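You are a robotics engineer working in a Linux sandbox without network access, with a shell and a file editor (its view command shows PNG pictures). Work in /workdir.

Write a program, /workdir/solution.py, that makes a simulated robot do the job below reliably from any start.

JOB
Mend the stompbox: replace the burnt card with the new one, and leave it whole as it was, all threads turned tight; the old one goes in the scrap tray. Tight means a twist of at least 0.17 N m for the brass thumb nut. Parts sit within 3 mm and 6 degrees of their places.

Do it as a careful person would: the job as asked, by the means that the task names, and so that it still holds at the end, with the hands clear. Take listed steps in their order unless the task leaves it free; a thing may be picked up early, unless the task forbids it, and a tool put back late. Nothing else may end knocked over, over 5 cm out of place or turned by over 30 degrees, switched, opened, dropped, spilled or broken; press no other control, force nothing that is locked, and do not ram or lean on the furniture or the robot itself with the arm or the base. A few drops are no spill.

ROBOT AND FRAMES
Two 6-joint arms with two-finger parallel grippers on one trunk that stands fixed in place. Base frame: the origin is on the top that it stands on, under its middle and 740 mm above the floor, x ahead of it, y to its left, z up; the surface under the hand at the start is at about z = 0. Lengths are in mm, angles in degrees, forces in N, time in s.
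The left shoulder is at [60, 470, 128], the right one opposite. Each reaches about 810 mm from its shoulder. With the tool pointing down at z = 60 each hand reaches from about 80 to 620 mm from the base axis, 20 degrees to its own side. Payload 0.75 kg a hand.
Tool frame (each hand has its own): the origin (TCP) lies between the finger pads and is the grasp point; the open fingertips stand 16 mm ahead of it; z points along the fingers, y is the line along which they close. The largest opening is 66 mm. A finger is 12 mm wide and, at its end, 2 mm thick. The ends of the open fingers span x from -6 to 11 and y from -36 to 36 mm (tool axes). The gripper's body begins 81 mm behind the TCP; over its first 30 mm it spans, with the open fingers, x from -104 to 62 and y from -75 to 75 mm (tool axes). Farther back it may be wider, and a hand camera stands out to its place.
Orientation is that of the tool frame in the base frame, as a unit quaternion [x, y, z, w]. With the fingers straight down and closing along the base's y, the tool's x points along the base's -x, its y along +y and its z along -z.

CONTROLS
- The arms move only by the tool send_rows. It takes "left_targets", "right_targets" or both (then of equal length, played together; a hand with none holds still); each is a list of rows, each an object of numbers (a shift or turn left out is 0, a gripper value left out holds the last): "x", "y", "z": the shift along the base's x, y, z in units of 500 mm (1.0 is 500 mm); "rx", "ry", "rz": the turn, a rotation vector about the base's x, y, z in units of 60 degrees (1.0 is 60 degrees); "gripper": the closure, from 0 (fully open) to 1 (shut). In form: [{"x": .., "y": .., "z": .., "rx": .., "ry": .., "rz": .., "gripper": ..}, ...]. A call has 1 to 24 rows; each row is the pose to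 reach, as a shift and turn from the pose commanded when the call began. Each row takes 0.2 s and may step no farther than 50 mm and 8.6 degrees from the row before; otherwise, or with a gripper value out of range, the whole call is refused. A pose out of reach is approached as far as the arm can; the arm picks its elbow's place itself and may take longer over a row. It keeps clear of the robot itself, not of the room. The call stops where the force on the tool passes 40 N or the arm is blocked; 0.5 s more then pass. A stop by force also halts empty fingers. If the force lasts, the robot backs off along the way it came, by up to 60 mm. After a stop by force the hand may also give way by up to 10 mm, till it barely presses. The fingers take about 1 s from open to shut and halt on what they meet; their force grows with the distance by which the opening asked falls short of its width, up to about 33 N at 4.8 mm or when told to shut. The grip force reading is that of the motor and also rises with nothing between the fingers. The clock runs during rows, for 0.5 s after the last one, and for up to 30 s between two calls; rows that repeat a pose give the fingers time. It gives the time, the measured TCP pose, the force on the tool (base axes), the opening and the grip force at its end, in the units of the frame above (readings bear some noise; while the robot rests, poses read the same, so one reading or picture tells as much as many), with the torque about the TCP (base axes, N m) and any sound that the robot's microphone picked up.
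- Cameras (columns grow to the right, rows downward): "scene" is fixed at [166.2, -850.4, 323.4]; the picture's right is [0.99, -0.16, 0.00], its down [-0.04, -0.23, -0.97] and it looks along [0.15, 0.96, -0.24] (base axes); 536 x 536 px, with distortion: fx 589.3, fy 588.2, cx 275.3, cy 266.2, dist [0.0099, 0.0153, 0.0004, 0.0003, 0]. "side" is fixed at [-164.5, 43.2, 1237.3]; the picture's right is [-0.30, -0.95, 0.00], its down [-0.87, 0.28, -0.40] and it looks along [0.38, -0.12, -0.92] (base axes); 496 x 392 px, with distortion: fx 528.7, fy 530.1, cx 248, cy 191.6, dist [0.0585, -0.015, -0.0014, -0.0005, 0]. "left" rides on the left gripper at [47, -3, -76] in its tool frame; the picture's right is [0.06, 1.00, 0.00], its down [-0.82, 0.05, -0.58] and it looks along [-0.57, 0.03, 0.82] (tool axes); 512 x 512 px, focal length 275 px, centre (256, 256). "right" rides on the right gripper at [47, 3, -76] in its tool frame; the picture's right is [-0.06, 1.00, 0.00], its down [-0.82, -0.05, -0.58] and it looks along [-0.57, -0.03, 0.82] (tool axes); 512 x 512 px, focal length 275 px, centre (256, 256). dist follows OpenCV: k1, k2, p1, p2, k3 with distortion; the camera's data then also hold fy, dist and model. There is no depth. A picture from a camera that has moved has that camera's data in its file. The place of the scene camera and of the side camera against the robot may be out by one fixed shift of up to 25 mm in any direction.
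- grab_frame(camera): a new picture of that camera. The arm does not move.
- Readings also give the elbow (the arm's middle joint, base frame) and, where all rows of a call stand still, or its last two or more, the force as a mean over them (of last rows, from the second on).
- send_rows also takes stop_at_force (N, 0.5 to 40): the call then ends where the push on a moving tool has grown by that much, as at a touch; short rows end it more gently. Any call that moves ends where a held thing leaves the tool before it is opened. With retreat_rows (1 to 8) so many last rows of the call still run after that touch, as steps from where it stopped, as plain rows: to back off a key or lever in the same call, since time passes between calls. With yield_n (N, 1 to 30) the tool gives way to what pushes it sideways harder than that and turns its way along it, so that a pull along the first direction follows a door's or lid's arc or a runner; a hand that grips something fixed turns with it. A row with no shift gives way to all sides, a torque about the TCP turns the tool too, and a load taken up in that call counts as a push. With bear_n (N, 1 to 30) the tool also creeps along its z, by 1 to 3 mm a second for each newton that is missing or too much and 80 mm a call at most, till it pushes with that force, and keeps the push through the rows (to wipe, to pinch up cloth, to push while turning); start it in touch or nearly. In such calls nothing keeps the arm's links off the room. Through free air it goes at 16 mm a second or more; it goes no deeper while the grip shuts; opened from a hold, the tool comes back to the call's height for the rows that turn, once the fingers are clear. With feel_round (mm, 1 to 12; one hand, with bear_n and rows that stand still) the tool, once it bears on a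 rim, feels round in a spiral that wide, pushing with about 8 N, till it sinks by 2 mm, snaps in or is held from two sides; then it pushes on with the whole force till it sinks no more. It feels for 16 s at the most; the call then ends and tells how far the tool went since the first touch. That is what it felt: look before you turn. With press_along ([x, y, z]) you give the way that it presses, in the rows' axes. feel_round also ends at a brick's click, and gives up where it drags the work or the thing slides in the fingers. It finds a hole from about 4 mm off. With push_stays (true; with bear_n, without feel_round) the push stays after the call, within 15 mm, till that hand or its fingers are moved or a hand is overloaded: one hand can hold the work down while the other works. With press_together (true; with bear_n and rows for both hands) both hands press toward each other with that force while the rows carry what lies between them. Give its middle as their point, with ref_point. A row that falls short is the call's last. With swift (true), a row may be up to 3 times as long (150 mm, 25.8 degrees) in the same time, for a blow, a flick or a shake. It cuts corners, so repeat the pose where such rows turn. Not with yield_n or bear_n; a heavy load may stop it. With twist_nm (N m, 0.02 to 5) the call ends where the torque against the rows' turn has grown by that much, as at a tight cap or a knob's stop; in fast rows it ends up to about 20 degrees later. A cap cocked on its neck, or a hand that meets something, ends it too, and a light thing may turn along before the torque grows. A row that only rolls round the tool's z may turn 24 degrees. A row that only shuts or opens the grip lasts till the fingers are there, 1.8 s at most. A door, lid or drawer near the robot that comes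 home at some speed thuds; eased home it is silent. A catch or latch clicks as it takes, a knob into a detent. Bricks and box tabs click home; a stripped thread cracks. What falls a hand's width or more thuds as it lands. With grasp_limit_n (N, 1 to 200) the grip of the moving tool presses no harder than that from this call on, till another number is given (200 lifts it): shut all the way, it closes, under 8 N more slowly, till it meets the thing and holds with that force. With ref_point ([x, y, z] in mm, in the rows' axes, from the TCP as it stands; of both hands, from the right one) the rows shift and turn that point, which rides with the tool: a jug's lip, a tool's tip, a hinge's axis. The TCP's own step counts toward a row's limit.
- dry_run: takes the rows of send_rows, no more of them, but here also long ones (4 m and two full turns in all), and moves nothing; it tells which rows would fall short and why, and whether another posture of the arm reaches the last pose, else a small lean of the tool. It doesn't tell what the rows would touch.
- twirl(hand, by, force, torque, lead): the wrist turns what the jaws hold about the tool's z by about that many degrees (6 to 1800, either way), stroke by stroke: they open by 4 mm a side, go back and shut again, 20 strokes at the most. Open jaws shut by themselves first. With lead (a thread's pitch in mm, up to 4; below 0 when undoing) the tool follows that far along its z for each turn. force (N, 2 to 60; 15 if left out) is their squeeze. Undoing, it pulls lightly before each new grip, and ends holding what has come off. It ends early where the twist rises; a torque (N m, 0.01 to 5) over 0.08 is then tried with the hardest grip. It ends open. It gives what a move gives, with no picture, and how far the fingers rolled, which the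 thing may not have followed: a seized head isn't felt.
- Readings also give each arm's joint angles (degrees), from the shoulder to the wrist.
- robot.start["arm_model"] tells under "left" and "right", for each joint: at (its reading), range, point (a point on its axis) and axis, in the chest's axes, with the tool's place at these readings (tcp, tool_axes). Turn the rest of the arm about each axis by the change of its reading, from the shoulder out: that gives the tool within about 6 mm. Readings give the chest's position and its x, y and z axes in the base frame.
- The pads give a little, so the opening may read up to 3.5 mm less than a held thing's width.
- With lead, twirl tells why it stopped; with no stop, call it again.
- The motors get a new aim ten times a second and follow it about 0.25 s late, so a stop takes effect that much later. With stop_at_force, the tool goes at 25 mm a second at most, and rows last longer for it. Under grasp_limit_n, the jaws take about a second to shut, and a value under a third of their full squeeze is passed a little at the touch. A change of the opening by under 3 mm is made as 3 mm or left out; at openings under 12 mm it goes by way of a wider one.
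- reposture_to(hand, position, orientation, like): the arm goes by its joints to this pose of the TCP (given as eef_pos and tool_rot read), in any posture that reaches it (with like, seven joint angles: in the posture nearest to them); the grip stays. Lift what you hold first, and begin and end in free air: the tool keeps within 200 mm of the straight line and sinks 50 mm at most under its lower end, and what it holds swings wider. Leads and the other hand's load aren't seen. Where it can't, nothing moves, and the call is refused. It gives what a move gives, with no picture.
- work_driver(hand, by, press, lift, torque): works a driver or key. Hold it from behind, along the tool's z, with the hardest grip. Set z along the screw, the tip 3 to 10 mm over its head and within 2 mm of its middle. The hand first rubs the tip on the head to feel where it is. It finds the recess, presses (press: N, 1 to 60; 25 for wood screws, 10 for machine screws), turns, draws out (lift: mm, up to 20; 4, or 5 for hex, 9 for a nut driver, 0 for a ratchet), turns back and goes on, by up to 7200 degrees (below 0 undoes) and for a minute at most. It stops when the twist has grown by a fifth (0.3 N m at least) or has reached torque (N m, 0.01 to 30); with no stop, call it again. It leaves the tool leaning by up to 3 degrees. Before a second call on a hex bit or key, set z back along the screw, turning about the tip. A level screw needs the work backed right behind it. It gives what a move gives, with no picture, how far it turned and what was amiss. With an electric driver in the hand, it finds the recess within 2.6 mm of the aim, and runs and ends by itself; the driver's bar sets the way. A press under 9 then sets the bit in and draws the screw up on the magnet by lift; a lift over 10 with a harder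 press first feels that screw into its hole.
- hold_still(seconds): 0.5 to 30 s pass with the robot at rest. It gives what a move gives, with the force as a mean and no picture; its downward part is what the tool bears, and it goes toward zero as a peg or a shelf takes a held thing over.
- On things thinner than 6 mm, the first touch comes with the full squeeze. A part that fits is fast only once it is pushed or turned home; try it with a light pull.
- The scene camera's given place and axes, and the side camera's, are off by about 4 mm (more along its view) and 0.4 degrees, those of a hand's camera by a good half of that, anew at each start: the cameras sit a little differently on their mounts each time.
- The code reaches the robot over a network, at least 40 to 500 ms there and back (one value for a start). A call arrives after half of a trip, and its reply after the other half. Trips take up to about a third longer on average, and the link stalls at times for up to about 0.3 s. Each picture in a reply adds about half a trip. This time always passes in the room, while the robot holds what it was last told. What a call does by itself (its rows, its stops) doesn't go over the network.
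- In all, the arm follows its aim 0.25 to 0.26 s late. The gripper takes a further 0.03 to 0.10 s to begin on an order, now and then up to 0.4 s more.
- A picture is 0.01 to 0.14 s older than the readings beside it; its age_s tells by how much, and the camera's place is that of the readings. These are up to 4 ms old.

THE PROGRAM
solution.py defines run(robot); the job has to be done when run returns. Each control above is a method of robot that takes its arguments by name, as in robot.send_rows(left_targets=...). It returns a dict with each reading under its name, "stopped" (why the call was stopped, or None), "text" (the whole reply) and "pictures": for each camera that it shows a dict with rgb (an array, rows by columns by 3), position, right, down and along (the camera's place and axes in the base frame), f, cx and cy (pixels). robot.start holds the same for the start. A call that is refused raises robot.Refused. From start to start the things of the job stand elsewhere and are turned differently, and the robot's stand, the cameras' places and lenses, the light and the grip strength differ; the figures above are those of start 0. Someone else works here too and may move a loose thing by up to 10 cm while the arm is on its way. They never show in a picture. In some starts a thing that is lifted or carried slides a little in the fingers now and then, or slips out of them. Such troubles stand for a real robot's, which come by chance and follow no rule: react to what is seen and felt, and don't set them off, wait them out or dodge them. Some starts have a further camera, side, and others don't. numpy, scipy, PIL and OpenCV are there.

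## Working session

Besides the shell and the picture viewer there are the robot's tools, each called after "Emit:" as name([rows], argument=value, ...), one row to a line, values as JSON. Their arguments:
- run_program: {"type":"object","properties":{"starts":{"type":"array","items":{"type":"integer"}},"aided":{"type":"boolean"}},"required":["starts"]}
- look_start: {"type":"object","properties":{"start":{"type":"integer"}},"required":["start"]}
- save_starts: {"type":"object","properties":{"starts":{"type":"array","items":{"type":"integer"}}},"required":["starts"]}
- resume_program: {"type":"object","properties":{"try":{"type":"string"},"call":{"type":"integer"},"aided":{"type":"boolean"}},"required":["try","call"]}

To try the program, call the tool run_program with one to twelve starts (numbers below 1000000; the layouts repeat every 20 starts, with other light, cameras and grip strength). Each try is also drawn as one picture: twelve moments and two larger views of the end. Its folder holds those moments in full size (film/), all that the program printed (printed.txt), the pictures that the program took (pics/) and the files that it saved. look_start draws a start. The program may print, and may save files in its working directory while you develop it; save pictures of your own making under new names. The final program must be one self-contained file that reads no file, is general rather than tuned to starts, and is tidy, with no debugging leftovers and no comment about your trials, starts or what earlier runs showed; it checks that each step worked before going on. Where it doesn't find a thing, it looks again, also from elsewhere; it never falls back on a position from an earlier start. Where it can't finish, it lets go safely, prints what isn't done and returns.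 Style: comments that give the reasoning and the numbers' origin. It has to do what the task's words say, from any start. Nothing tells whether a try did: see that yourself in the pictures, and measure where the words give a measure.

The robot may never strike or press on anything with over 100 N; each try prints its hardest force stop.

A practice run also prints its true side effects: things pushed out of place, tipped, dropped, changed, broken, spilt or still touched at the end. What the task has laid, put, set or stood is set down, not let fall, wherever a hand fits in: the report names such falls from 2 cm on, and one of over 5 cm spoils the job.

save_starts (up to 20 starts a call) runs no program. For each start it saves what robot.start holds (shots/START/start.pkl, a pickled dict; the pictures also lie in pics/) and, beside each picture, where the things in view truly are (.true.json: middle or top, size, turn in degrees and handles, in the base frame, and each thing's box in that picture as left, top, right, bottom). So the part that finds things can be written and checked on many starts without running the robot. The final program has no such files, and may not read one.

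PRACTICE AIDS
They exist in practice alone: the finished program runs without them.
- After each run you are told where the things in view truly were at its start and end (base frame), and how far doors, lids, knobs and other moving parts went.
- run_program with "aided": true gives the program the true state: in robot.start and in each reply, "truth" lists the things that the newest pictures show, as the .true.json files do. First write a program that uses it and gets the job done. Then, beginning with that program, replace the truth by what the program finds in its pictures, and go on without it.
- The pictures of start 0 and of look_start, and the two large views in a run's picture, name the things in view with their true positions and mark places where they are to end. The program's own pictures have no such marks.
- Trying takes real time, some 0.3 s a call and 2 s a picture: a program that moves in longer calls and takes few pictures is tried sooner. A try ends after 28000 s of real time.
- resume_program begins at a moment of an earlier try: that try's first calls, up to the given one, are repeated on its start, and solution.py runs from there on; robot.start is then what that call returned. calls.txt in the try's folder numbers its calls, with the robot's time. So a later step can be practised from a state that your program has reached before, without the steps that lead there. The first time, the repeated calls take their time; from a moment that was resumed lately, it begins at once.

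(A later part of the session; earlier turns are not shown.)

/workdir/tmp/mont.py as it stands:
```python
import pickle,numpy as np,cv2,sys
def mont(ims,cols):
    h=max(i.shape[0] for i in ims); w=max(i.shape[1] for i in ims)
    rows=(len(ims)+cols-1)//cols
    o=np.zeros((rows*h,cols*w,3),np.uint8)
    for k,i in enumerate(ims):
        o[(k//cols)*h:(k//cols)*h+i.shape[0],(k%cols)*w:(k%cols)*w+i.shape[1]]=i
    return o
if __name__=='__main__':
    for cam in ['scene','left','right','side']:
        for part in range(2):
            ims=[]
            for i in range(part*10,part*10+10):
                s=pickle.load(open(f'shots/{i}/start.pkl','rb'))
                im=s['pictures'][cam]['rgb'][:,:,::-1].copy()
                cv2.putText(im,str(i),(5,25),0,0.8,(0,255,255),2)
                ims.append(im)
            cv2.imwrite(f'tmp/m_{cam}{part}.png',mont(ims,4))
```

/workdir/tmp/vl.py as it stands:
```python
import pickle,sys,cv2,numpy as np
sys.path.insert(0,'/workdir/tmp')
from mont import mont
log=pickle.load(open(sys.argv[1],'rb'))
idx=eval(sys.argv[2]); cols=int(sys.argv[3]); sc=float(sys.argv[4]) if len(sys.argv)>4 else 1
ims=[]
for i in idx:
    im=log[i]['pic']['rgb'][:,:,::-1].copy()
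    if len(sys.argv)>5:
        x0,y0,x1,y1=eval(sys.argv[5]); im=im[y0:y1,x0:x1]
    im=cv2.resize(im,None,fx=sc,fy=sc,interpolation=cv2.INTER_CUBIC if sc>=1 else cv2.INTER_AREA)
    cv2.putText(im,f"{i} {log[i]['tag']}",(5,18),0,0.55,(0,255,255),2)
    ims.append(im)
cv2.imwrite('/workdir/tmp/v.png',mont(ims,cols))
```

Emit:
run_program(starts=[9], aided=true)

```text
start 9: the program ran to its end; ended at 90 s after 25 calls; force stops 0; side effects: pd cover is still touched; pd nut0 is still touched; picture: runs/008_start9/film.png
truly, at the start (base frame, mm): stompbox middle [239.0, 29.0, 29.0], turned -125.0 degrees; stompbox cover middle [266.0, 10.0, 28.0], turned -125.0 degrees; new card middle [360.0, 213.0, 22.0], turned -87.0 degrees; brass thumb nut middle [299.0, 55.0, 55.0], turned -125.0 degrees; brass thumb nut middle [234.0, -36.0, 55.0], turned -125.0 degrees; scrap tray top [360.0, -227.0, 4.0], turned -89.0 degrees; spares board middle [348.0, 212.0, 8.0], turned -87.0 degrees; scrap tray middle [360.0, -227.0, 13.0], turned -89.0 degrees; stompbox leaflet middle [649.0, -9.0, 133.0], turned -93.0 degrees; red synth plug middle [320.0, 455.0, 7.0], turned -90.0 degrees; blue synth plug middle [320.0, -456.0, 7.0], turned -90.0 degrees; red synth plug middle [320.0, 480.0, 7.0], turned -90.0 degrees; blue synth plug middle [320.0, -481.0, 7.0], turned -90.0 degrees; red synth lead middle [436.0, 468.0, 2.0]; blue synth lead middle [436.0, -468.0, 2.0]; yellow synth plug middle [320.0, 502.0, 7.0], turned -90.0 degrees
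truly, at the end (base frame, mm): stompbox middle [239.0, 28.0, 29.0], turned -126.0 degrees; stompbox cover middle [265.0, 9.0, 28.0], turned -126.0 degrees; new card middle [360.0, 213.0, 22.0], turned -87.0 degrees; brass thumb nut middle [299.0, 54.0, 56.0], turned -64.0 degrees; brass thumb nut middle [233.0, -37.0, 55.0], turned -126.0 degrees; scrap tray top [360.0, -227.0, 4.0], turned -89.0 degrees; spares board middle [348.0, 212.0, 8.0], turned -87.0 degrees; scrap tray middle [360.0, -227.0, 13.0], turned -89.0 degrees; blue synth plug middle [320.0, -456.0, 7.0], turned -90.0 degrees; blue synth plug middle [320.0, -481.0, 7.0], turned -90.0 degrees; green synth plug middle [320.0, -502.0, 7.0], turned -90.0 degrees; green synth plug middle [320.0, -527.0, 7.0], turned -90.0 degrees; white synth plug middle [320.0, -548.0, 7.0], turned -90.0 degrees; blue synth lead middle [436.0, -468.0, 2.0]; white synth plug middle [320.0, -573.0, 7.0], turned -90.0 degrees; green synth lead middle [436.0, -514.0, 2.0]
```

```bash
cd /workdir; d=$(ls -d runs/* | tail -1); cat $d/log.txt; python3 tmp/vl.py $d/log.pkl "range(2,len(log))" 3 1.3 "(60,0,460,340)"
```

```text
left mount [ 47.19   1.09 -75.35] 0.6774193548387096
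right mount [ 45.03   4.14 -75.61] 0.6888111888111889
box share 0.75 597 W [232.23  26.21   2.21] -124.07 tilt 0.0 lean [ 3.33 -3.02  0.  ] tool in part [ -7.21  20.77 124.92]
box share 0.73 473 W [234.82  24.07   2.81] -123.61 tilt 0.0 lean [ 3.8  -2.82 -0.02] tool in part [-55.61  32.9   97.  ]
over nut share 0.69 433 W [235.1   23.78   2.71] -123.49 tilt 0.0 lean [ 3.81 -2.88 -0.02] tool in part [-55.39  33.43  85.53]
at nut share 0.64 385 W [235.41  23.68   3.12] -123.36 tilt 0.0 lean [ 3.69 -2.94 -0.01] tool in part [-55.53  31.8   66.47]
(82.9, 'the grip shut on nothing', [303.2, 53.1, 66.3], 'f', [2.6, 3.1, 4.9], 'tq', [0.04, -0.08, 0.03], 'w', 42.5, 19.5, 'q6', 156.1, {'fingers rolled': -64.0, 'strokes': 2})
[('stompbox', [239.0, 28.0, 29.0], -126.0, 0), ('brass thumb nut', [299.0, 54.0, 56.0], -64.0, 0), ('brass thumb nut', [233.0, -37.0, 55.0], -126.0, 0)]
e: [0.6, -0.5, 0.0]
right_mean force: [-0.14, -0.32, 0.15]
right_torque: [0.0, -0.04, 0.0]
right_grip_width: 66.1
right_finger_force: 0.1
right_joint angles: [36.2, -23.7, 0.0, 117.9, 0.1, 85.3, 36.2]
right_elbow: [7.0, -509.0, 426.9]
chest position: [0.1, -0.0, 128.0]
chest axes: [[1.0, 0.0, 0.0], [0.0, 1.0, 0.0], [0.0, 0.0, 1.0]]
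fingers rolled: -64.0
strokes: 2
stopped: the grip shut on nothing
[('stompbox', [239.0, 28.0, 29.0], -126.0, 0), ('brass thumb nut', [299.0, 54.0, 56.0], -64.0, 0), ('brass thumb nut', [233.0, -37.0, 55.0], -126.0, 0)]
(85.2, 'the jaws are shut, and hold nothing', [303.1, 53.1, 66.3], 'f', [1.0, 3.3, 3.1], 'tq', [-0.05, -0.22, 0.13], 'w', 42.1, 33.0, 'q6', 156.2, {'fingers rolled': 0.0, 'strokes': 0})
[('stompbox', [239.0, 28.0, 29.0], -126.0, 0), ('brass thumb nut', [299.0, 54.0, 56.0], -64.0, 0), ('brass thumb nut', [233.0, -37.0, 55.0], -126.0, 0)]
[('stompbox', [239.0, 28.0, 29.0], -126.0, 0), ('brass thumb nut', [299.0, 54.0, 56.0], -64.0, 0), ('brass thumb nut', [233.0, -37.0, 55.0], -126.0, 0)]
(87.5, 'the jaws are shut, and hold nothing', [303.1, 53.1, 66.3], 'f', [0.9, 3.3, 3.3], 'tq', [-0.08, -0.26, 0.09], 'w', 42.1, 33.0, 'q6', 156.2, {'fingers rolled': 0.0, 'strokes': 0})
[('stompbox', [239.0, 28.0, 29.0], -126.0, 0), ('brass thumb nut', [299.0, 54.0, 56.0], -64.0, 0), ('brass thumb nut', [233.0, -37.0, 55.0], -126.0, 0)]
[('stompbox', [239.0, 28.0, 29.0], -126.0, 0), ('brass thumb nut', [299.0, 54.0, 56.0], -64.0, 0), ('brass thumb nut', [233.0, -37.0, 55.0], -126.0, 0)]
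(89.7, 'the jaws are shut, and hold nothing', [303.1, 53.1, 66.3], 'f', [1.4, 4.6, 4.1], 'tq', [-0.06, -0.21, 0.1], 'w', 42.1, 32.9, 'q6', 156.2, {'fingers rolled': 0.0, 'strokes': 0})
[('stompbox', [239.0, 28.0, 29.0], -126.0, 0), ('brass thumb nut', [299.0, 54.0, 56.0], -64.0, 0), ('brass thumb nut', [233.0, -37.0, 55.0], -126.0, 0)]
[('stompbox', [239.0, 28.0, 29.0], -126.0, 0), ('brass thumb nut', [299.0, 54.0, 56.0], -64.0, 0), ('brass thumb nut', [233.0, -37.0, 55.0], -126.0, 0)]
```

View /workdir/tmp/v.png

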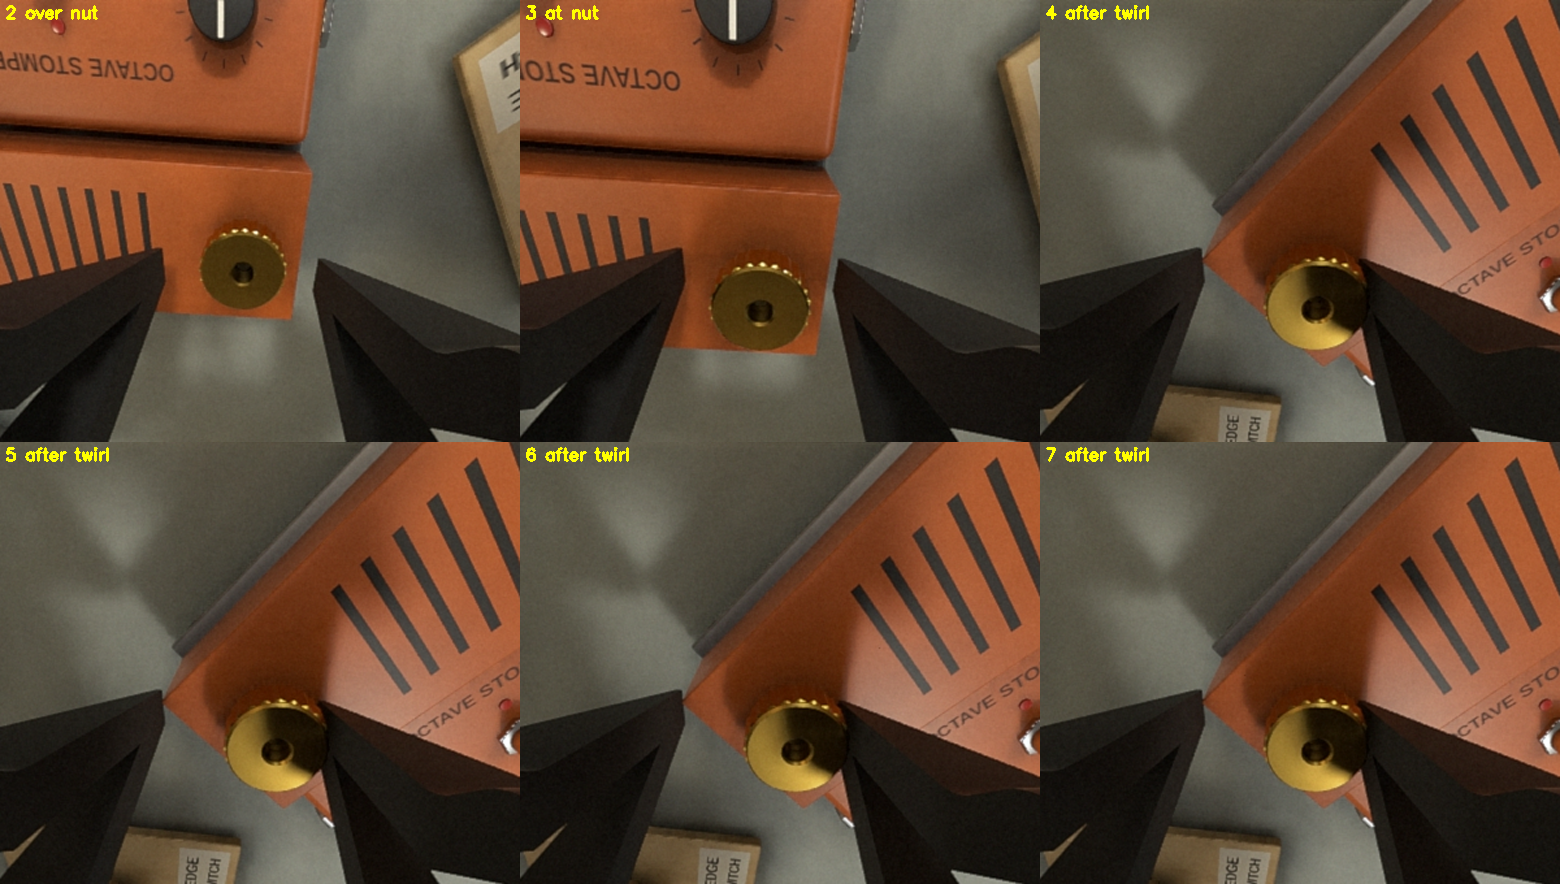

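```bash
cd /workdir && ls && ls dev tmp runs && wc -l dev/*.py && cat dev/vis.py
```

```text
dev
pics
runs
shots
solution.py
start0
tmp
dev:
arm.py
base.py
e1.py
e2.py
e3.py
e4.py
e5.py
hand0.py
parts.py
vis.py

runs:
002_start0
003_start3
004_start10
004_start9
005_start9
006_start9
007_start9
008_start9

tmp:
camposes.pkl
m_left0.png
m_left1.png
m_right0.png
m_right1.png
m_scene0.png
m_scene1.png
m_side0.png
m_side1.png
mont.py
ov.py
pj.py
t1.py
t2.py
t3.py
t4.py
t5.py
t6.py
t7.py
t8.py
t9.py
u.py
v.png
vl.py
z.png
  122 dev/arm.py
   40 dev/base.py
   16 dev/e1.py
   28 dev/e2.py
   20 dev/e3.py
   14 dev/e4.py
   18 dev/e5.py
   54 dev/hand0.py
   23 dev/parts.py
  285 dev/vis.py
  620 total
import cv2
import numpy as np
from scipy.spatial.transform import Rotation


# ---------------------------------------------------------------- poses (4 x 4, mm)

def pose(xyz=(0, 0, 0), yaw=0.0, turn=None):
    """A pose from a place and either a yaw or a rotation vector, in degrees."""
    T = np.eye(4)
    T[:3, :3] = Rotation.from_rotvec((0, 0, yaw) if turn is None else turn, degrees=True).as_matrix()
    T[:3, 3] = xyz
    return T


def inv(T):
    out = np.eye(4)
    out[:3, :3] = T[:3, :3].T
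    out[:3, 3] = -T[:3, :3].T @ T[:3, 3]
    return out


def apply(T, points):
    return np.asarray(points, float) @ T[:3, :3].T + T[:3, 3]


def turn_of(T):
    return Rotation.from_matrix(T[:3, :3]).as_rotvec(degrees=True)


def yaw_of(T):
    return np.degrees(np.arctan2(T[1, 0] - T[0, 1], T[0, 0] + T[1, 1]))


def tilt_of(T):
    return np.degrees(np.arccos(np.clip(T[2, 2], -1, 1)))


def wrap(angle, period=360.0):
    return (angle + period / 2) % period - period / 2


norm = np.linalg.norm

# ---------------------------------------------------------------- shapes

COLOURS = {
    'table': (120, 118, 106), 'orange': (185, 85, 38), 'black': (42, 38, 34), 'brass': (150, 118, 40),
    'green': (24, 88, 44), 'white': (220, 212, 195), 'wood': (205, 168, 108), 'steel': (150, 147, 142),
    'yellow': (215, 170, 45), 'blue': (35, 65, 115), 'cream': (200, 185, 145), 'plate': (105, 105, 105),
    'red': (160, 35, 30), 'burnt': (45, 45, 30), 'unknown': (0, 0, 0),
}
NAMES = list(COLOURS)
UNKNOWN = NAMES.index('unknown')


def shade_free(rgb):
    """Log colour as two hue axes and a brightness axis; the last counts little, as shadows change it."""
    axes = np.array([[0.71, -0.71, 0.0], [0.41, 0.41, -0.82], [0.2, 0.2, 0.2]], np.float32)
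    return np.log(np.asarray(rgb, np.float32) + 12.0) @ axes.T


PALETTE = shade_free([COLOURS[name] for name in NAMES])


class Solid:
    """A convex body between two level outlines (counter-clockwise), with its faces and edges.

    Its outline is searched for no farther off than scope (mm), so that it isn't mixed up with a like neighbour.
    """

    def __init__(self, low, high, colour, scope=np.inf):
        low, high = np.asarray(low, float), np.asarray(high, float)
        self.low, self.high, n = low, high, len(low)
        ring, after = np.arange(n), (np.arange(n) + 1) % n
        normals = np.vstack([np.cross(low[after] - low, high - low),
                             np.cross(high[1] - high[0], high[2] - high[1]),
                             -np.cross(low[1] - low[0], low[2] - low[1])])
        self.normals = normals / norm(normals, axis=1, keepdims=True)
        self.offsets = np.sum(self.normals * np.vstack([low, high[:1], low[:1]]), axis=1)
        self.starts = np.vstack([high, low, low])
        self.ends = np.vstack([high[after], low[after], high])
        self.faces = np.vstack([np.c_[ring, np.full(n, n)], np.c_[ring, np.full(n, n + 1)], np.c_[ring, ring - 1 + n * (ring == 0)]])
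        self.middle = np.vstack([low, high]).mean(axis=0)
        self.radius = norm(np.vstack([low, high]) - self.middle, axis=1).max()
        self.colour = NAMES.index(colour)
        self.scope = scope


def block(x, y, long, wide, z0, z1, colour, scope=np.inf):
    corners = np.array([[-1, -1], [1, -1], [1, 1], [-1, 1]]) * [long / 2, wide / 2] + [x, y]
    return Solid(np.c_[corners, np.full(4, z0)], np.c_[corners, np.full(4, z1)], colour, scope)


def drum(x, y, r0, r1, z0, z1, colour, scope=np.inf, sides=20):
    a = np.arange(sides) * 2 * np.pi / sides
    grow = 2 / (1 + np.cos(np.pi / sides))
    low, high = (np.c_[x + grow * r * np.cos(a), y + grow * r * np.sin(a), np.full(sides, z)] for r, z in ((r0, z0), (r1, z1)))
    return Solid(low, high, colour, scope)


def cast(shape, eyes, rays, depth, colour):
    """Lower depth and set colour wherever a ray meets a solid of the shape sooner."""
    eyes = np.broadcast_to(eyes, rays.shape)
    length2 = np.sum(rays * rays, axis=1)
    for solid in shape:
        to = solid.middle - eyes
        near = np.flatnonzero(np.sum(to * to, axis=1) - np.sum(rays * to, axis=1) ** 2 / length2 < solid.radius ** 2)
        if len(near):
            slope = rays[near] @ solid.normals.T
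            t = (solid.offsets - eyes[near] @ solid.normals.T) / np.where(np.abs(slope) < 1e-9, 1e-9, slope)
            enter = np.where(slope < 0, t, 0).max(axis=1)
            hit = (enter < np.where(slope >= 0, t, 1e6).min(axis=1)) & (enter < depth[near])
            depth[near[hit]], colour[near[hit]] = enter[hit], solid.colour


def swatches(shape, margin, counts):
    """Spots of the shape as seen from above, so many of each colour; 'table' spots lie in a margin round it."""
    corners = np.vstack([solid.starts for solid in shape])
    spots = np.random.default_rng(0).uniform(corners.min(axis=0) - margin, corners.max(axis=0) + margin, (6000, 3))
    spots[:, 2] = 200
    depth, colour = np.full(len(spots), 200 - corners[:, 2].max() / 2), np.zeros(len(spots), int)
    found = np.full(len(spots), 1e6)
    cast(shape, spots, np.tile([0.0, 0.0, -1.0], (len(spots), 1)), found, colour)
    spots[:, 2] -= np.where(found < 1e6, found, depth)
    return {name: spots[colour == NAMES.index(name)][:count] for name, count in counts.items()}


# ---------------------------------------------------------------- fitting a shape to a picture

class View:
    """A picture of a hand's camera. All poses given to it are in the camera's frame."""

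    def __init__(self, picture):
        self.rgb = picture['rgb']
        self.f, self.centre = picture['f'], np.array([picture['cx'], picture['cy']]) - 0.5
        self.smooth = cv2.GaussianBlur(self.rgb.astype(np.float32), (0, 0), 0.6)
        self.logs, self.likes = shade_free(cv2.GaussianBlur(self.smooth, (0, 0), 1.2)), {}
        self.read = pose(picture['position'])
        u, _, vt = np.linalg.svd(np.array([picture['right'], picture['down'], picture['along']]).T)
        self.read[:3, :3] = u @ vt

    def pixels(self, points):
        return points[..., :2] / np.maximum(points[..., 2:], 1e-3) * self.f + self.centre

    def rays(self, pixels):
        return np.concatenate([(pixels - self.centre) / self.f, np.ones(pixels.shape[:-1] + (1,))], axis=-1)

    def within(self, pixels, margin):
        size = np.array(self.rgb.shape[1::-1])
        return np.all((pixels > margin) & (pixels < size - 1 - margin), axis=-1)

    def sample(self, pixels):
        pixels = pixels.astype(np.float32)
        return cv2.remap(self.smooth, pixels[..., 0], pixels[..., 1], cv2.INTER_LINEAR, borderMode=cv2.BORDER_REPLICATE)

    def cast(self, pixels, scene):
        """Depth and colour of the nearest solid of the scene (pairs of shape and pose) at each pixel."""
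        depth, colour = np.full(len(pixels), 1e6), np.zeros(len(pixels), int)
        for shape, T in scene:
            cast(shape, inv(T)[:3, 3], self.rays(pixels) @ T[:3, :3], depth, colour)
        return depth, colour

    def likeness(self, name):
        """For each pixel, how like that colour it is, from 0 to 1."""
        if name not in self.likes:
            apart = np.sum((self.logs - PALETTE[NAMES.index(name)]) ** 2 * [1, 1, 2 if name in ('black', 'white') else 0.5], axis=2)
            self.likes[name] = np.exp(-apart / (2 * 0.22 ** 2))
        return self.likes[name]

    def search(self, spots, T, radius, turn, step, hidden=None):
        """The shift and turn in the plane of T at which the picture best shows the spots' colours, and a score.

        The first colour is the part's own: 'table' spots may show anything else.
        """
        size = max(norm(points[:, :2], axis=1).max() for points in spots.values())
        shifts = np.mgrid[-radius:radius + 0.1:step, -radius:radius + 0.1:step].reshape(2, -1).T
        shifts = np.c_[shifts, np.zeros(len(shifts))] @ T[:3, :3].T
        total = sum(len(points) for points in spots.values())
        best = (-np.inf, T)
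        for yaw in np.linspace(-turn, turn, 1 + 2 * int(np.ceil(np.radians(turn) * size / step / 1.3))):
            turned, score = T @ pose(yaw=yaw), 0
            for name, points in spots.items():
                at = self.pixels(apply(turned, points) + shifts[:, None])
                column, row = np.clip(np.rint(at), 0, np.array(self.rgb.shape[1::-1]) - 1).astype(int).transpose(2, 0, 1)
                like = 1 - self.likeness(next(iter(spots)))[row, column] if name == 'table' else self.likeness(name)[row, column]
                seen = self.within(at, 0) if hidden is None else self.within(at, 0) & ~hidden[row, column]
                score = score + np.sum((2 * like - 1 + (0 if name == 'table' else 0.3)) * seen, axis=1) / total
            k = np.argmax(score)
            if score[k] > best[0]:
                best = (score[k], pose(shifts[k]) @ turned)
        return best[1], best[0]

    def outline(self, shape, T, others, reach, spacing=3.0):
        """Points of the shape's visible outlines, the pixel normal at each and the colour step expected across it."""
        eye = inv(T)[:3, 3]
        points, along, middles = [], [], []
        for solid in shape:
            if solid.scope * self.f < max(reach - 2, 0.01) * norm(solid.middle - eye):
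                continue
            facing = solid.normals @ eye > solid.offsets
            rim = facing[solid.faces[:, 0]] != facing[solid.faces[:, 1]]
            a, b = solid.starts[rim], solid.ends[rim]
            length = norm(b - a, axis=1)
            count = np.floor(length * self.f / norm(solid.middle - eye) / spacing + 0.7).astype(int)
            edge = np.repeat(np.arange(len(a)), count)
            share = (np.arange(len(edge)) - np.repeat(np.cumsum(count) - count, count) + 0.5) / count[edge]
            points.append(a[edge] + share[:, None] * (b - a)[edge])
            along.append((b - a)[edge] / length[edge, None])
            middles.append(np.tile(solid.middle, (len(edge), 1)))
        points, along, middles = np.vstack(points), np.vstack(along), np.vstack(middles)
        seen = apply(T, points)
        at = self.pixels(seen)
        tangent = self.pixels(apply(T, points + 0.1 * along)) - at
        normal = tangent[:, ::-1] * [1, -1] / (norm(tangent, axis=1, keepdims=True) + 1e-9)
        normal *= np.sign(np.sum(normal * (at - self.pixels(apply(T, middles))), axis=1))[:, None]
        keep = self.within(at, 4) & (seen[:, 2] > 20)
        points, seen, at, normal = points[keep], seen[keep], at[keep], normal[keep]
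        scene = [(shape, T), *others]
        depth, colour = (v.reshape(4, -1) for v in self.cast(np.vstack([at + s * normal for s in (-0.05, -1.2, 0.3, 1.8)]), scene))
        step = PALETTE[colour[2]] - PALETTE[colour[0]]
        keep = ((np.minimum(depth[0], depth[2]) > seen[:, 2] - 1.5) & (colour[0] == colour[1]) & (colour[2] == colour[3])
                & np.all(colour != UNKNOWN, axis=0) & (norm(step, axis=1) > 0.12))
        return points[keep], normal[keep], step[keep]

    def edges(self, at, normal, step, reach):
        """How far along its normal each expected edge is found, and how clearly (1: as expected)."""
        s = np.arange(-reach - 2.0, reach + 2.1, 0.5)
        tangent = normal[:, ::-1] * [1, -1]
        line = at[:, None] + s[None, :, None] * normal[:, None]
        rgb = sum(self.sample(line + k * tangent[:, None]) for k in (-1, 0, 1)) / 3
        logs = shade_free(rgb)
        size = norm(step, axis=1)[:, None]
        change = logs[:, 7:-1] - logs[:, 1:-7]
        match = np.einsum('nsk,nk->ns', change, step) / size
        astray = np.sqrt(np.maximum(np.sum(change ** 2, axis=2) - match ** 2, 0))
        clear = (match - 0.6 * astray) / size
        s = s[4:-4]
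        best = np.argmax(np.minimum(clear, 0.6 + 0.2 * clear) * (1 - 0.4 * (s / reach) ** 2), axis=1)
        rows = np.arange(len(at))
        # The log picks the edge but shifts it to the dark side; the mean place of the plain change doesn't.
        window = np.clip(best[:, None] + 4 + np.arange(-4, 5), 0, rgb.shape[1] - 1)
        local = rgb[rows[:, None], window]
        rise = np.maximum(np.einsum('nsk,nk->ns', np.diff(local, axis=1), local[:, -1] - local[:, 0]), 0) ** 2
        return s[best] + rise @ (np.arange(8) * 0.5 - 1.75) / (rise.sum(axis=1) + 1e-9), clear[rows, best]

    def fit(self, shape, T, others=(), slack=(8, 8, 8, 4, 4, 4), reaches=(10, 6, 3, 2), pivot=(0, 0, 0)):
        """Move the shape from T till its outlines lie on the picture's edges.

        slack is how far T may be out (mm along and degrees about the shape's axes, at pivot).
        """
        start, moved = T @ pose(pivot), np.zeros(6)
        prior = np.diag(1 / np.square(np.array(slack, float)))
        result = Fit(T, 0.0, 0, np.full(6, np.inf))
        for reach in reaches:
            points, normal, step = self.outline(shape, T, others, reach)
            if len(points) < 12:
                return Fit(T, 0.0, 0, np.full(6, np.inf))
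            at = self.pixels(apply(T, points))
            offset, clear = self.edges(at, normal, step, reach)
            found = at + offset[:, None] * normal
            trust = np.clip((clear - 0.12) / 0.3, 0, 1)
            for scale in np.geomspace(reach / 2, max(reach / 8, 0.4), 5):
                seen = apply(T, points)
                miss = np.sum((found - self.pixels(seen)) * normal, axis=1)
                pull = np.c_[normal, -np.sum(normal * seen[:, :2], axis=1) / seen[:, 2]] * self.f / seen[:, 2:]
                pull = pull @ start[:3, :3]
                lever = (seen - apply(T, pivot)) @ start[:3, :3]
                J = np.c_[pull, np.radians(np.cross(lever, pull))]
                # Neighbours share their errors, so a point counts as 1.5 px of noise.
                weight = trust / (1 + (miss / scale) ** 2) ** 2 / 1.5 ** 2
                H = J.T @ (J * weight[:, None]) + prior
                moved += np.linalg.solve(H, J.T @ (weight * miss) - prior @ moved)
                T = start @ pose(moved[:3], turn=moved[3:]) @ pose(-np.asarray(pivot, float))
            good = (clear > 0.2) & (np.abs(miss) < 1.0)
            result = Fit(T, good.mean(), int(good.sum()), np.sqrt(np.diag(np.linalg.inv(H))))
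            result.dbg = (points, normal, found, trust, miss, good)
        return result


class Fit:
    """A fitted pose, the share and number of outline points that found their edge, and its spread."""

    def __init__(self, T, share, count, spread):
        self.T, self.share, self.count, self.spread = T, share, count, spread
```

```bash
cd /workdir && cat dev/arm.py dev/parts.py dev/hand0.py dev/e5.py
```

```text
# ---------------------------------------------------------------- moving an arm

def between(A, B):
    """The shift and the turn (a rotation vector in degrees, base axes) that lead from pose A to pose B."""
    return np.r_[B[:3, 3] - A[:3, 3], turn_of(B @ inv(A))]


def moved_by(T, change):
    out = pose(turn=change[3:]) @ T
    out[:3, 3] = T[:3, 3] + change[:3]
    return out


class Arm:
    """One arm, in the poses that its motors read.

    Each joint rests anywhere within a dead band round its command. A move therefore leads each joint by half
    its band and ends with the command in the band's middle, where the joint stops creeping. Middle and half
    width are learnt from where the joints come to rest.
    """

    def __init__(self, robot, side):
        self.robot, self.side = robot, side
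        model = robot.start['arm_model'][side]
        self.used = [j for j in range(7) if norm(model['axis'][j]) > 0.5]
        chest = np.array(robot.start['chest position'])
        self.axes = np.array([np.array(model['axis'][j]) / norm(model['axis'][j]) for j in self.used])
        self.points = np.array(model['point'])[self.used] + chest
        self.zero = np.array(model['at'])[self.used]
        self.limits = np.array(model['range'])[self.used]
        self.note(robot.start, solve=False)
        self.home = self.read.copy()
        self.aim = self.read.copy()
        self.band = np.c_[np.zeros(6), [0.24, 0.75, 0.35, 0.08, 0.12, 0.2]]
        self.doubt = np.tile(np.diag([0.4 ** 2, 0.05 ** 2]), (6, 1, 1))

    def note(self, reply, solve=True):
        self.reply = reply
        self.read = pose(reply[self.side + '_eef_pos'])
        self.read[:3, :3] = Rotation.from_quat(reply[self.side + '_tool_rot']).as_matrix()
        self.width = reply[self.side + '_grip_width']
        self.joints = np.array(reply[self.side + '_joint angles'])[self.used]
        if solve:
            self.joints = self.solve(self.read, self.joints)

    def forward(self, joints):
        """The tool's pose at these joint angles, and its change for a degree of each joint."""
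        T, axes, points = np.eye(4), [], []
        turns = Rotation.from_rotvec(self.axes * (joints - self.zero)[:, None], degrees=True).as_matrix()
        for axis, point, turn in zip(self.axes, self.points, turns):
            axes.append(T[:3, :3] @ axis)
            points.append(apply(T, point))
            link = np.eye(4)
            link[:3, :3], link[:3, 3] = turn, point - turn @ point
            T = T @ link
        T = T @ self.home
        return T, np.c_[np.radians(np.cross(axes, T[:3, 3] - points)), axes].T

    def solve(self, T, joints):
        joints = joints.copy()
        for _ in range(30):
            now, J = self.forward(joints)
            step = np.linalg.solve(J.T @ J + 1e-3 * np.eye(6), J.T @ between(now, T))
            joints += step / max(1, np.abs(step).max() / 15)
            if np.abs(step).max() < 0.003:
                break
        return joints

    def send(self, aims, grip=None, **options):
        """Play these commanded poses, one a row. Tells whether all of them ran."""
        for first in range(0, len(aims), 24):
            rows = [dict(zip(('x', 'y', 'z', 'rx', 'ry', 'rz'), map(float, between(self.aim, T) / ([500] * 3 + [60] * 3))))
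                    for T in aims[first:first + 24]]
            if grip is not None:
                rows[0]['gripper'] = float(np.clip(1 - grip / 66.0, 0, 1))
            reply = self.robot.send_rows(**{self.side + '_targets': rows}, **options)
            self.note(reply)
            self.aim = aims[first:first + 24][-1]
            if reply['stopped'] or any('out of reach' in key for key in reply):
                self.lost()
                return False
        return True

    def lost(self):
        """The robot has set its command anew: take it as the band's middle, but with doubt."""
        self.aim = self.forward(self.joints + self.band[:, 0])[0]
        self.doubt[:, 0, 0] += 0.6 ** 2

    def move(self, goal, step=30.0, grip=None, learn=True, **options):
        """Go straight to the goal, step mm a row at most."""
        change = between(self.read, goal)
        count = int(np.ceil(max(norm(change[:3]) / step, norm(change[3:]) / 6.0, 1)))
        start = joints = self.joints
        middle, half = self.band.T
        lead, aims = np.zeros(6), []
        for k in range(1, count + 1):
            before, joints = joints, self.solve(moved_by(self.read, change * k / count), joints)
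            lead = np.clip(lead + (joints - before) / 0.12, -1, 1)
            aims.append(self.forward(joints + middle + lead * half)[0])
        peak = joints + middle + lead * half
        aims += [aims[-1]] * 2 + [self.forward(joints + middle)[0]]
        done = self.send(self.spaced(aims), grip, **options)
        self.doubt[:, 0, 0] += 0.02 ** 2 + (0.01 * norm(joints - start)) ** 2
        self.dbg = dict(start=start, want=joints, got=self.joints, lead=lead, peak=peak, band=self.band.copy())
        if done and learn:
            for j in np.flatnonzero(np.abs(lead) == 1):
                h = np.array([1, lead[j]])
                gain = self.doubt[j] @ h / (h @ self.doubt[j] @ h + 0.12 ** 2)
                self.band[j] += gain * np.clip(joints[j] - self.joints[j], -1.5, 1.5)
                self.doubt[j] -= np.outer(gain, h @ self.doubt[j])
        return done

    def spaced(self, aims):
        """These poses, with more between wherever a row would pass the 50 mm or 8.6 degrees allowed."""
        out = [self.aim]
        for T in aims:
            last, change = out[-1], between(out[-1], T)
            count = int(max(norm(change[:3]) / 48, norm(change[3:]) / 8)) + 1
            out += [moved_by(last, change * k / count) for k in range(1, count + 1)]
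        return out[1:]


# ---------------------------------------------------------------- the parts (mm, measured on them)

def fingers(opening):
    shape = []
    for side in (-1, 1):
        low = np.array([[-15.7, 4.2, -24], [15.8, 4.2, -24], [15.8, 24.1, -24], [-15.7, 24.1, -24]])
        high = np.array([[-0.7, 0, 16], [9.1, 0, 16], [9.1, 2.2, 16], [-0.7, 2.2, 16]])
        low, high = (((ring + [0, opening / 2, 0]) * [1, side, 1])[::side] for ring in (low, high))
        shape.append(Solid(low, high, 'black'))
    return shape


def shifted(shape, xyz):
    return [Solid(solid.low + xyz, solid.high + xyz, NAMES[solid.colour], solid.scope) for solid in shape]


BODY = [block(0, -30.2, 150, 65.6, 9, 24.6, 'orange'), block(0, 0, 150, 126, 5, 9, 'plate', 0), drum(0, -39, 7, 5, 25, 42, 'unknown', 0)]
for x in (-47.1, 47.1):
    BODY += [drum(x, -30.1, 9, 8.5, 25, 39.9, 'black'), block(x, -26.1, 1.4, 7.4, 39.9, 39.95, 'white', 2)]
COVER = [block(0, 0, 150, 52, 1, 38, 'orange')] + [block(8 * k, 0, 2.4, 33.8, 38, 38.05, 'black', 2) for k in range(-3, 4)]
NUT = [drum(0, 0, 12.5, 12.5, 16.4, 16.5, 'brass'), drum(0, 0, 12, 12, 5, 16, 'unknown', 0), drum(0, 0, 3.2, 3.2, 16.5, 16.55, 'black', 3)]
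import pickle, os
np.set_printoptions(suppress=True,linewidth=200,precision=2)
DOWN=pose(turn=(0,180,0))
LOG=[]; OUT=open('log.txt','w')
def say(*a): print(*a,file=OUT,flush=True)
def brief(r,side):
    return (r['t'],r['stopped'],r[side+'_eef_pos'],'f',r[side+'_ft_force'],'tq',r[side+'_torque'],'w',r[side+'_grip_width'],r[side+'_finger_force'],'q6',r[side+'_joint angles'][6],{k:v for k,v in r.items() if not k.startswith(('left_','right_','chest','left joints','right joints')) and k not in('t','text','stopped','truth','pictures')})
class Hand(Arm):
    def __init__(self,robot,side,state=None):
        super().__init__(robot,side)
        self.lean=np.eye(4)
        if state: self.given,self.mount,self.lean=state; return
        v=View(robot.start['pictures'][side])
        self.given=inv(self.read)@v.read
        F=v.fit(fingers(self.width),inv(self.given),slack=(3,3,3,.3,.3,.3),reaches=(20,14,8,4,2),pivot=self.given[:3,3])
        self.mount=inv(F.T); say(side,'mount',self.mount[:3,3],F.share)
    def tool(self,read=None):
        read=self.read if read is None else read
        T=self.lean@read; T[:3,3]=read[:3,3]; return T
    def unlean(self,T):
        R=inv(self.lean)@T; R[:3,3]=T[:3,3]; return R
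    def go(self,T,tol=None,tries=4,**kw):
        ok=self.move(self.unlean(T),**kw)
        for _ in range(tries):
            e=between(self.tool(),T)
            if not ok or tol is None or (norm(e[:2])<tol and abs(e[2])<2*tol and norm(e[3:])<1.5*tol): break
            ok=self.move(self.unlean(T))
        return ok
    def look(self,tag='',cam=None):
        r=self.robot.grab_frame(camera=cam or self.side); P=r['pictures'][cam or self.side]
        v=View(P)
        if not cam:
            v.hand=v.read@inv(self.given)
        LOG.append(dict(tag=tag,hand=self.side,pic=P,w=self.width,mount=self.mount,lean=self.lean,given=self.given,truth=r.get('truth')))
        return v
    def find(self,shape,spots,W,tag='',radius=0,pivot=(0,0,0),level=True,**kw):
        v=self.look(tag); cam=self.tool(v.hand)@self.mount
        T=inv(cam)@W
        if radius: T,sc=v.search(spots,T,radius,8,3)
        F=v.fit(shape,T,[(fingers(self.width),inv(self.mount))],pivot=pivot,reaches=(12,8,5,3,2) if radius else (6,4,2),**kw)
        W=cam@F.T
        LOG[-1]['T']=F.T
        if level:
            z=W[:3,2]; ax=np.cross(z,[0,0,1]); self.lean=pose(turn=np.degrees(np.arcsin(norm(ax)))*ax/(norm(ax)+1e-9))@self.lean
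            W=self.tool(v.hand)@self.mount@F.T
        say(tag,'share %.2f'%F.share,F.count,'W',W[:3,3],'%.2f'%yaw_of(W),'tilt %.1f'%tilt_of(W),'lean',turn_of(self.lean),'tool in part',(inv(W)@self.tool(v.hand))[:3,3])
        return W
def thing(r,name,k=0):
    t=[t for t in r['truth'] if t['name']==name and 'centre' in t][k]
    return pose((*t['centre'][:2],0),t['yaw'])
def tr(r,*names): return [(t['name'],t['centre'],t['yaw'],t['tilt']) for t in r['truth'] if t['name'] in names and 'centre' in t]
SHUT=BODY+shifted(COVER,(0,33,9))
WHOLE=SHUT+shifted(NUT,(-56,33,47))+shifted(NUT,(56,33,47))
SP=swatches(WHOLE,12,dict(orange=120,black=50,brass=40,table=100))
def run(robot):
  try:
    L=Hand(robot,'left'); R=Hand(robot,'right')
    W=thing(robot.start,'stompbox')
    R.go(pose((250,-330,200))@DOWN)
    def at(x,y,z,a=90): return W@pose((x,y,z),a)@DOWN
    L.go(at(0,20,130)); W=L.find(WHOLE,SP,W,'box',24,(0,20,40))
    L.go(at(-56,33,100),grip=42); W=L.find(WHOLE,SP,W,'box',12,(0,20,40))
    L.go(at(-56,33,86),tol=0.6); W=L.find(WHOLE,SP,W,'over nut',0,(0,20,40))
    L.go(at(-56,33,67),tol=0.6,step=10); W=L.find(WHOLE,SP,W,'at nut',0,(0,20,40))
    pickle.dump(((L.given,L.mount,L.lean),(R.given,R.mount,R.lean),W),open('state.pkl','wb'))
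    for k in range(4):
        r=robot.twirl(hand='left',by=-360,lead=-1.0,force=25); L.note(r); say(brief(r,'left')); say(tr(r,'brass thumb nut','stompbox'))
        if k==0: say(r['text'][-400:])
        v=L.look('after twirl'); say(tr(LOG[-1],'brass thumb nut','stompbox'))
        if L.width<26: break
  finally:
    pickle.dump(LOG,open('log.pkl','wb'))
```

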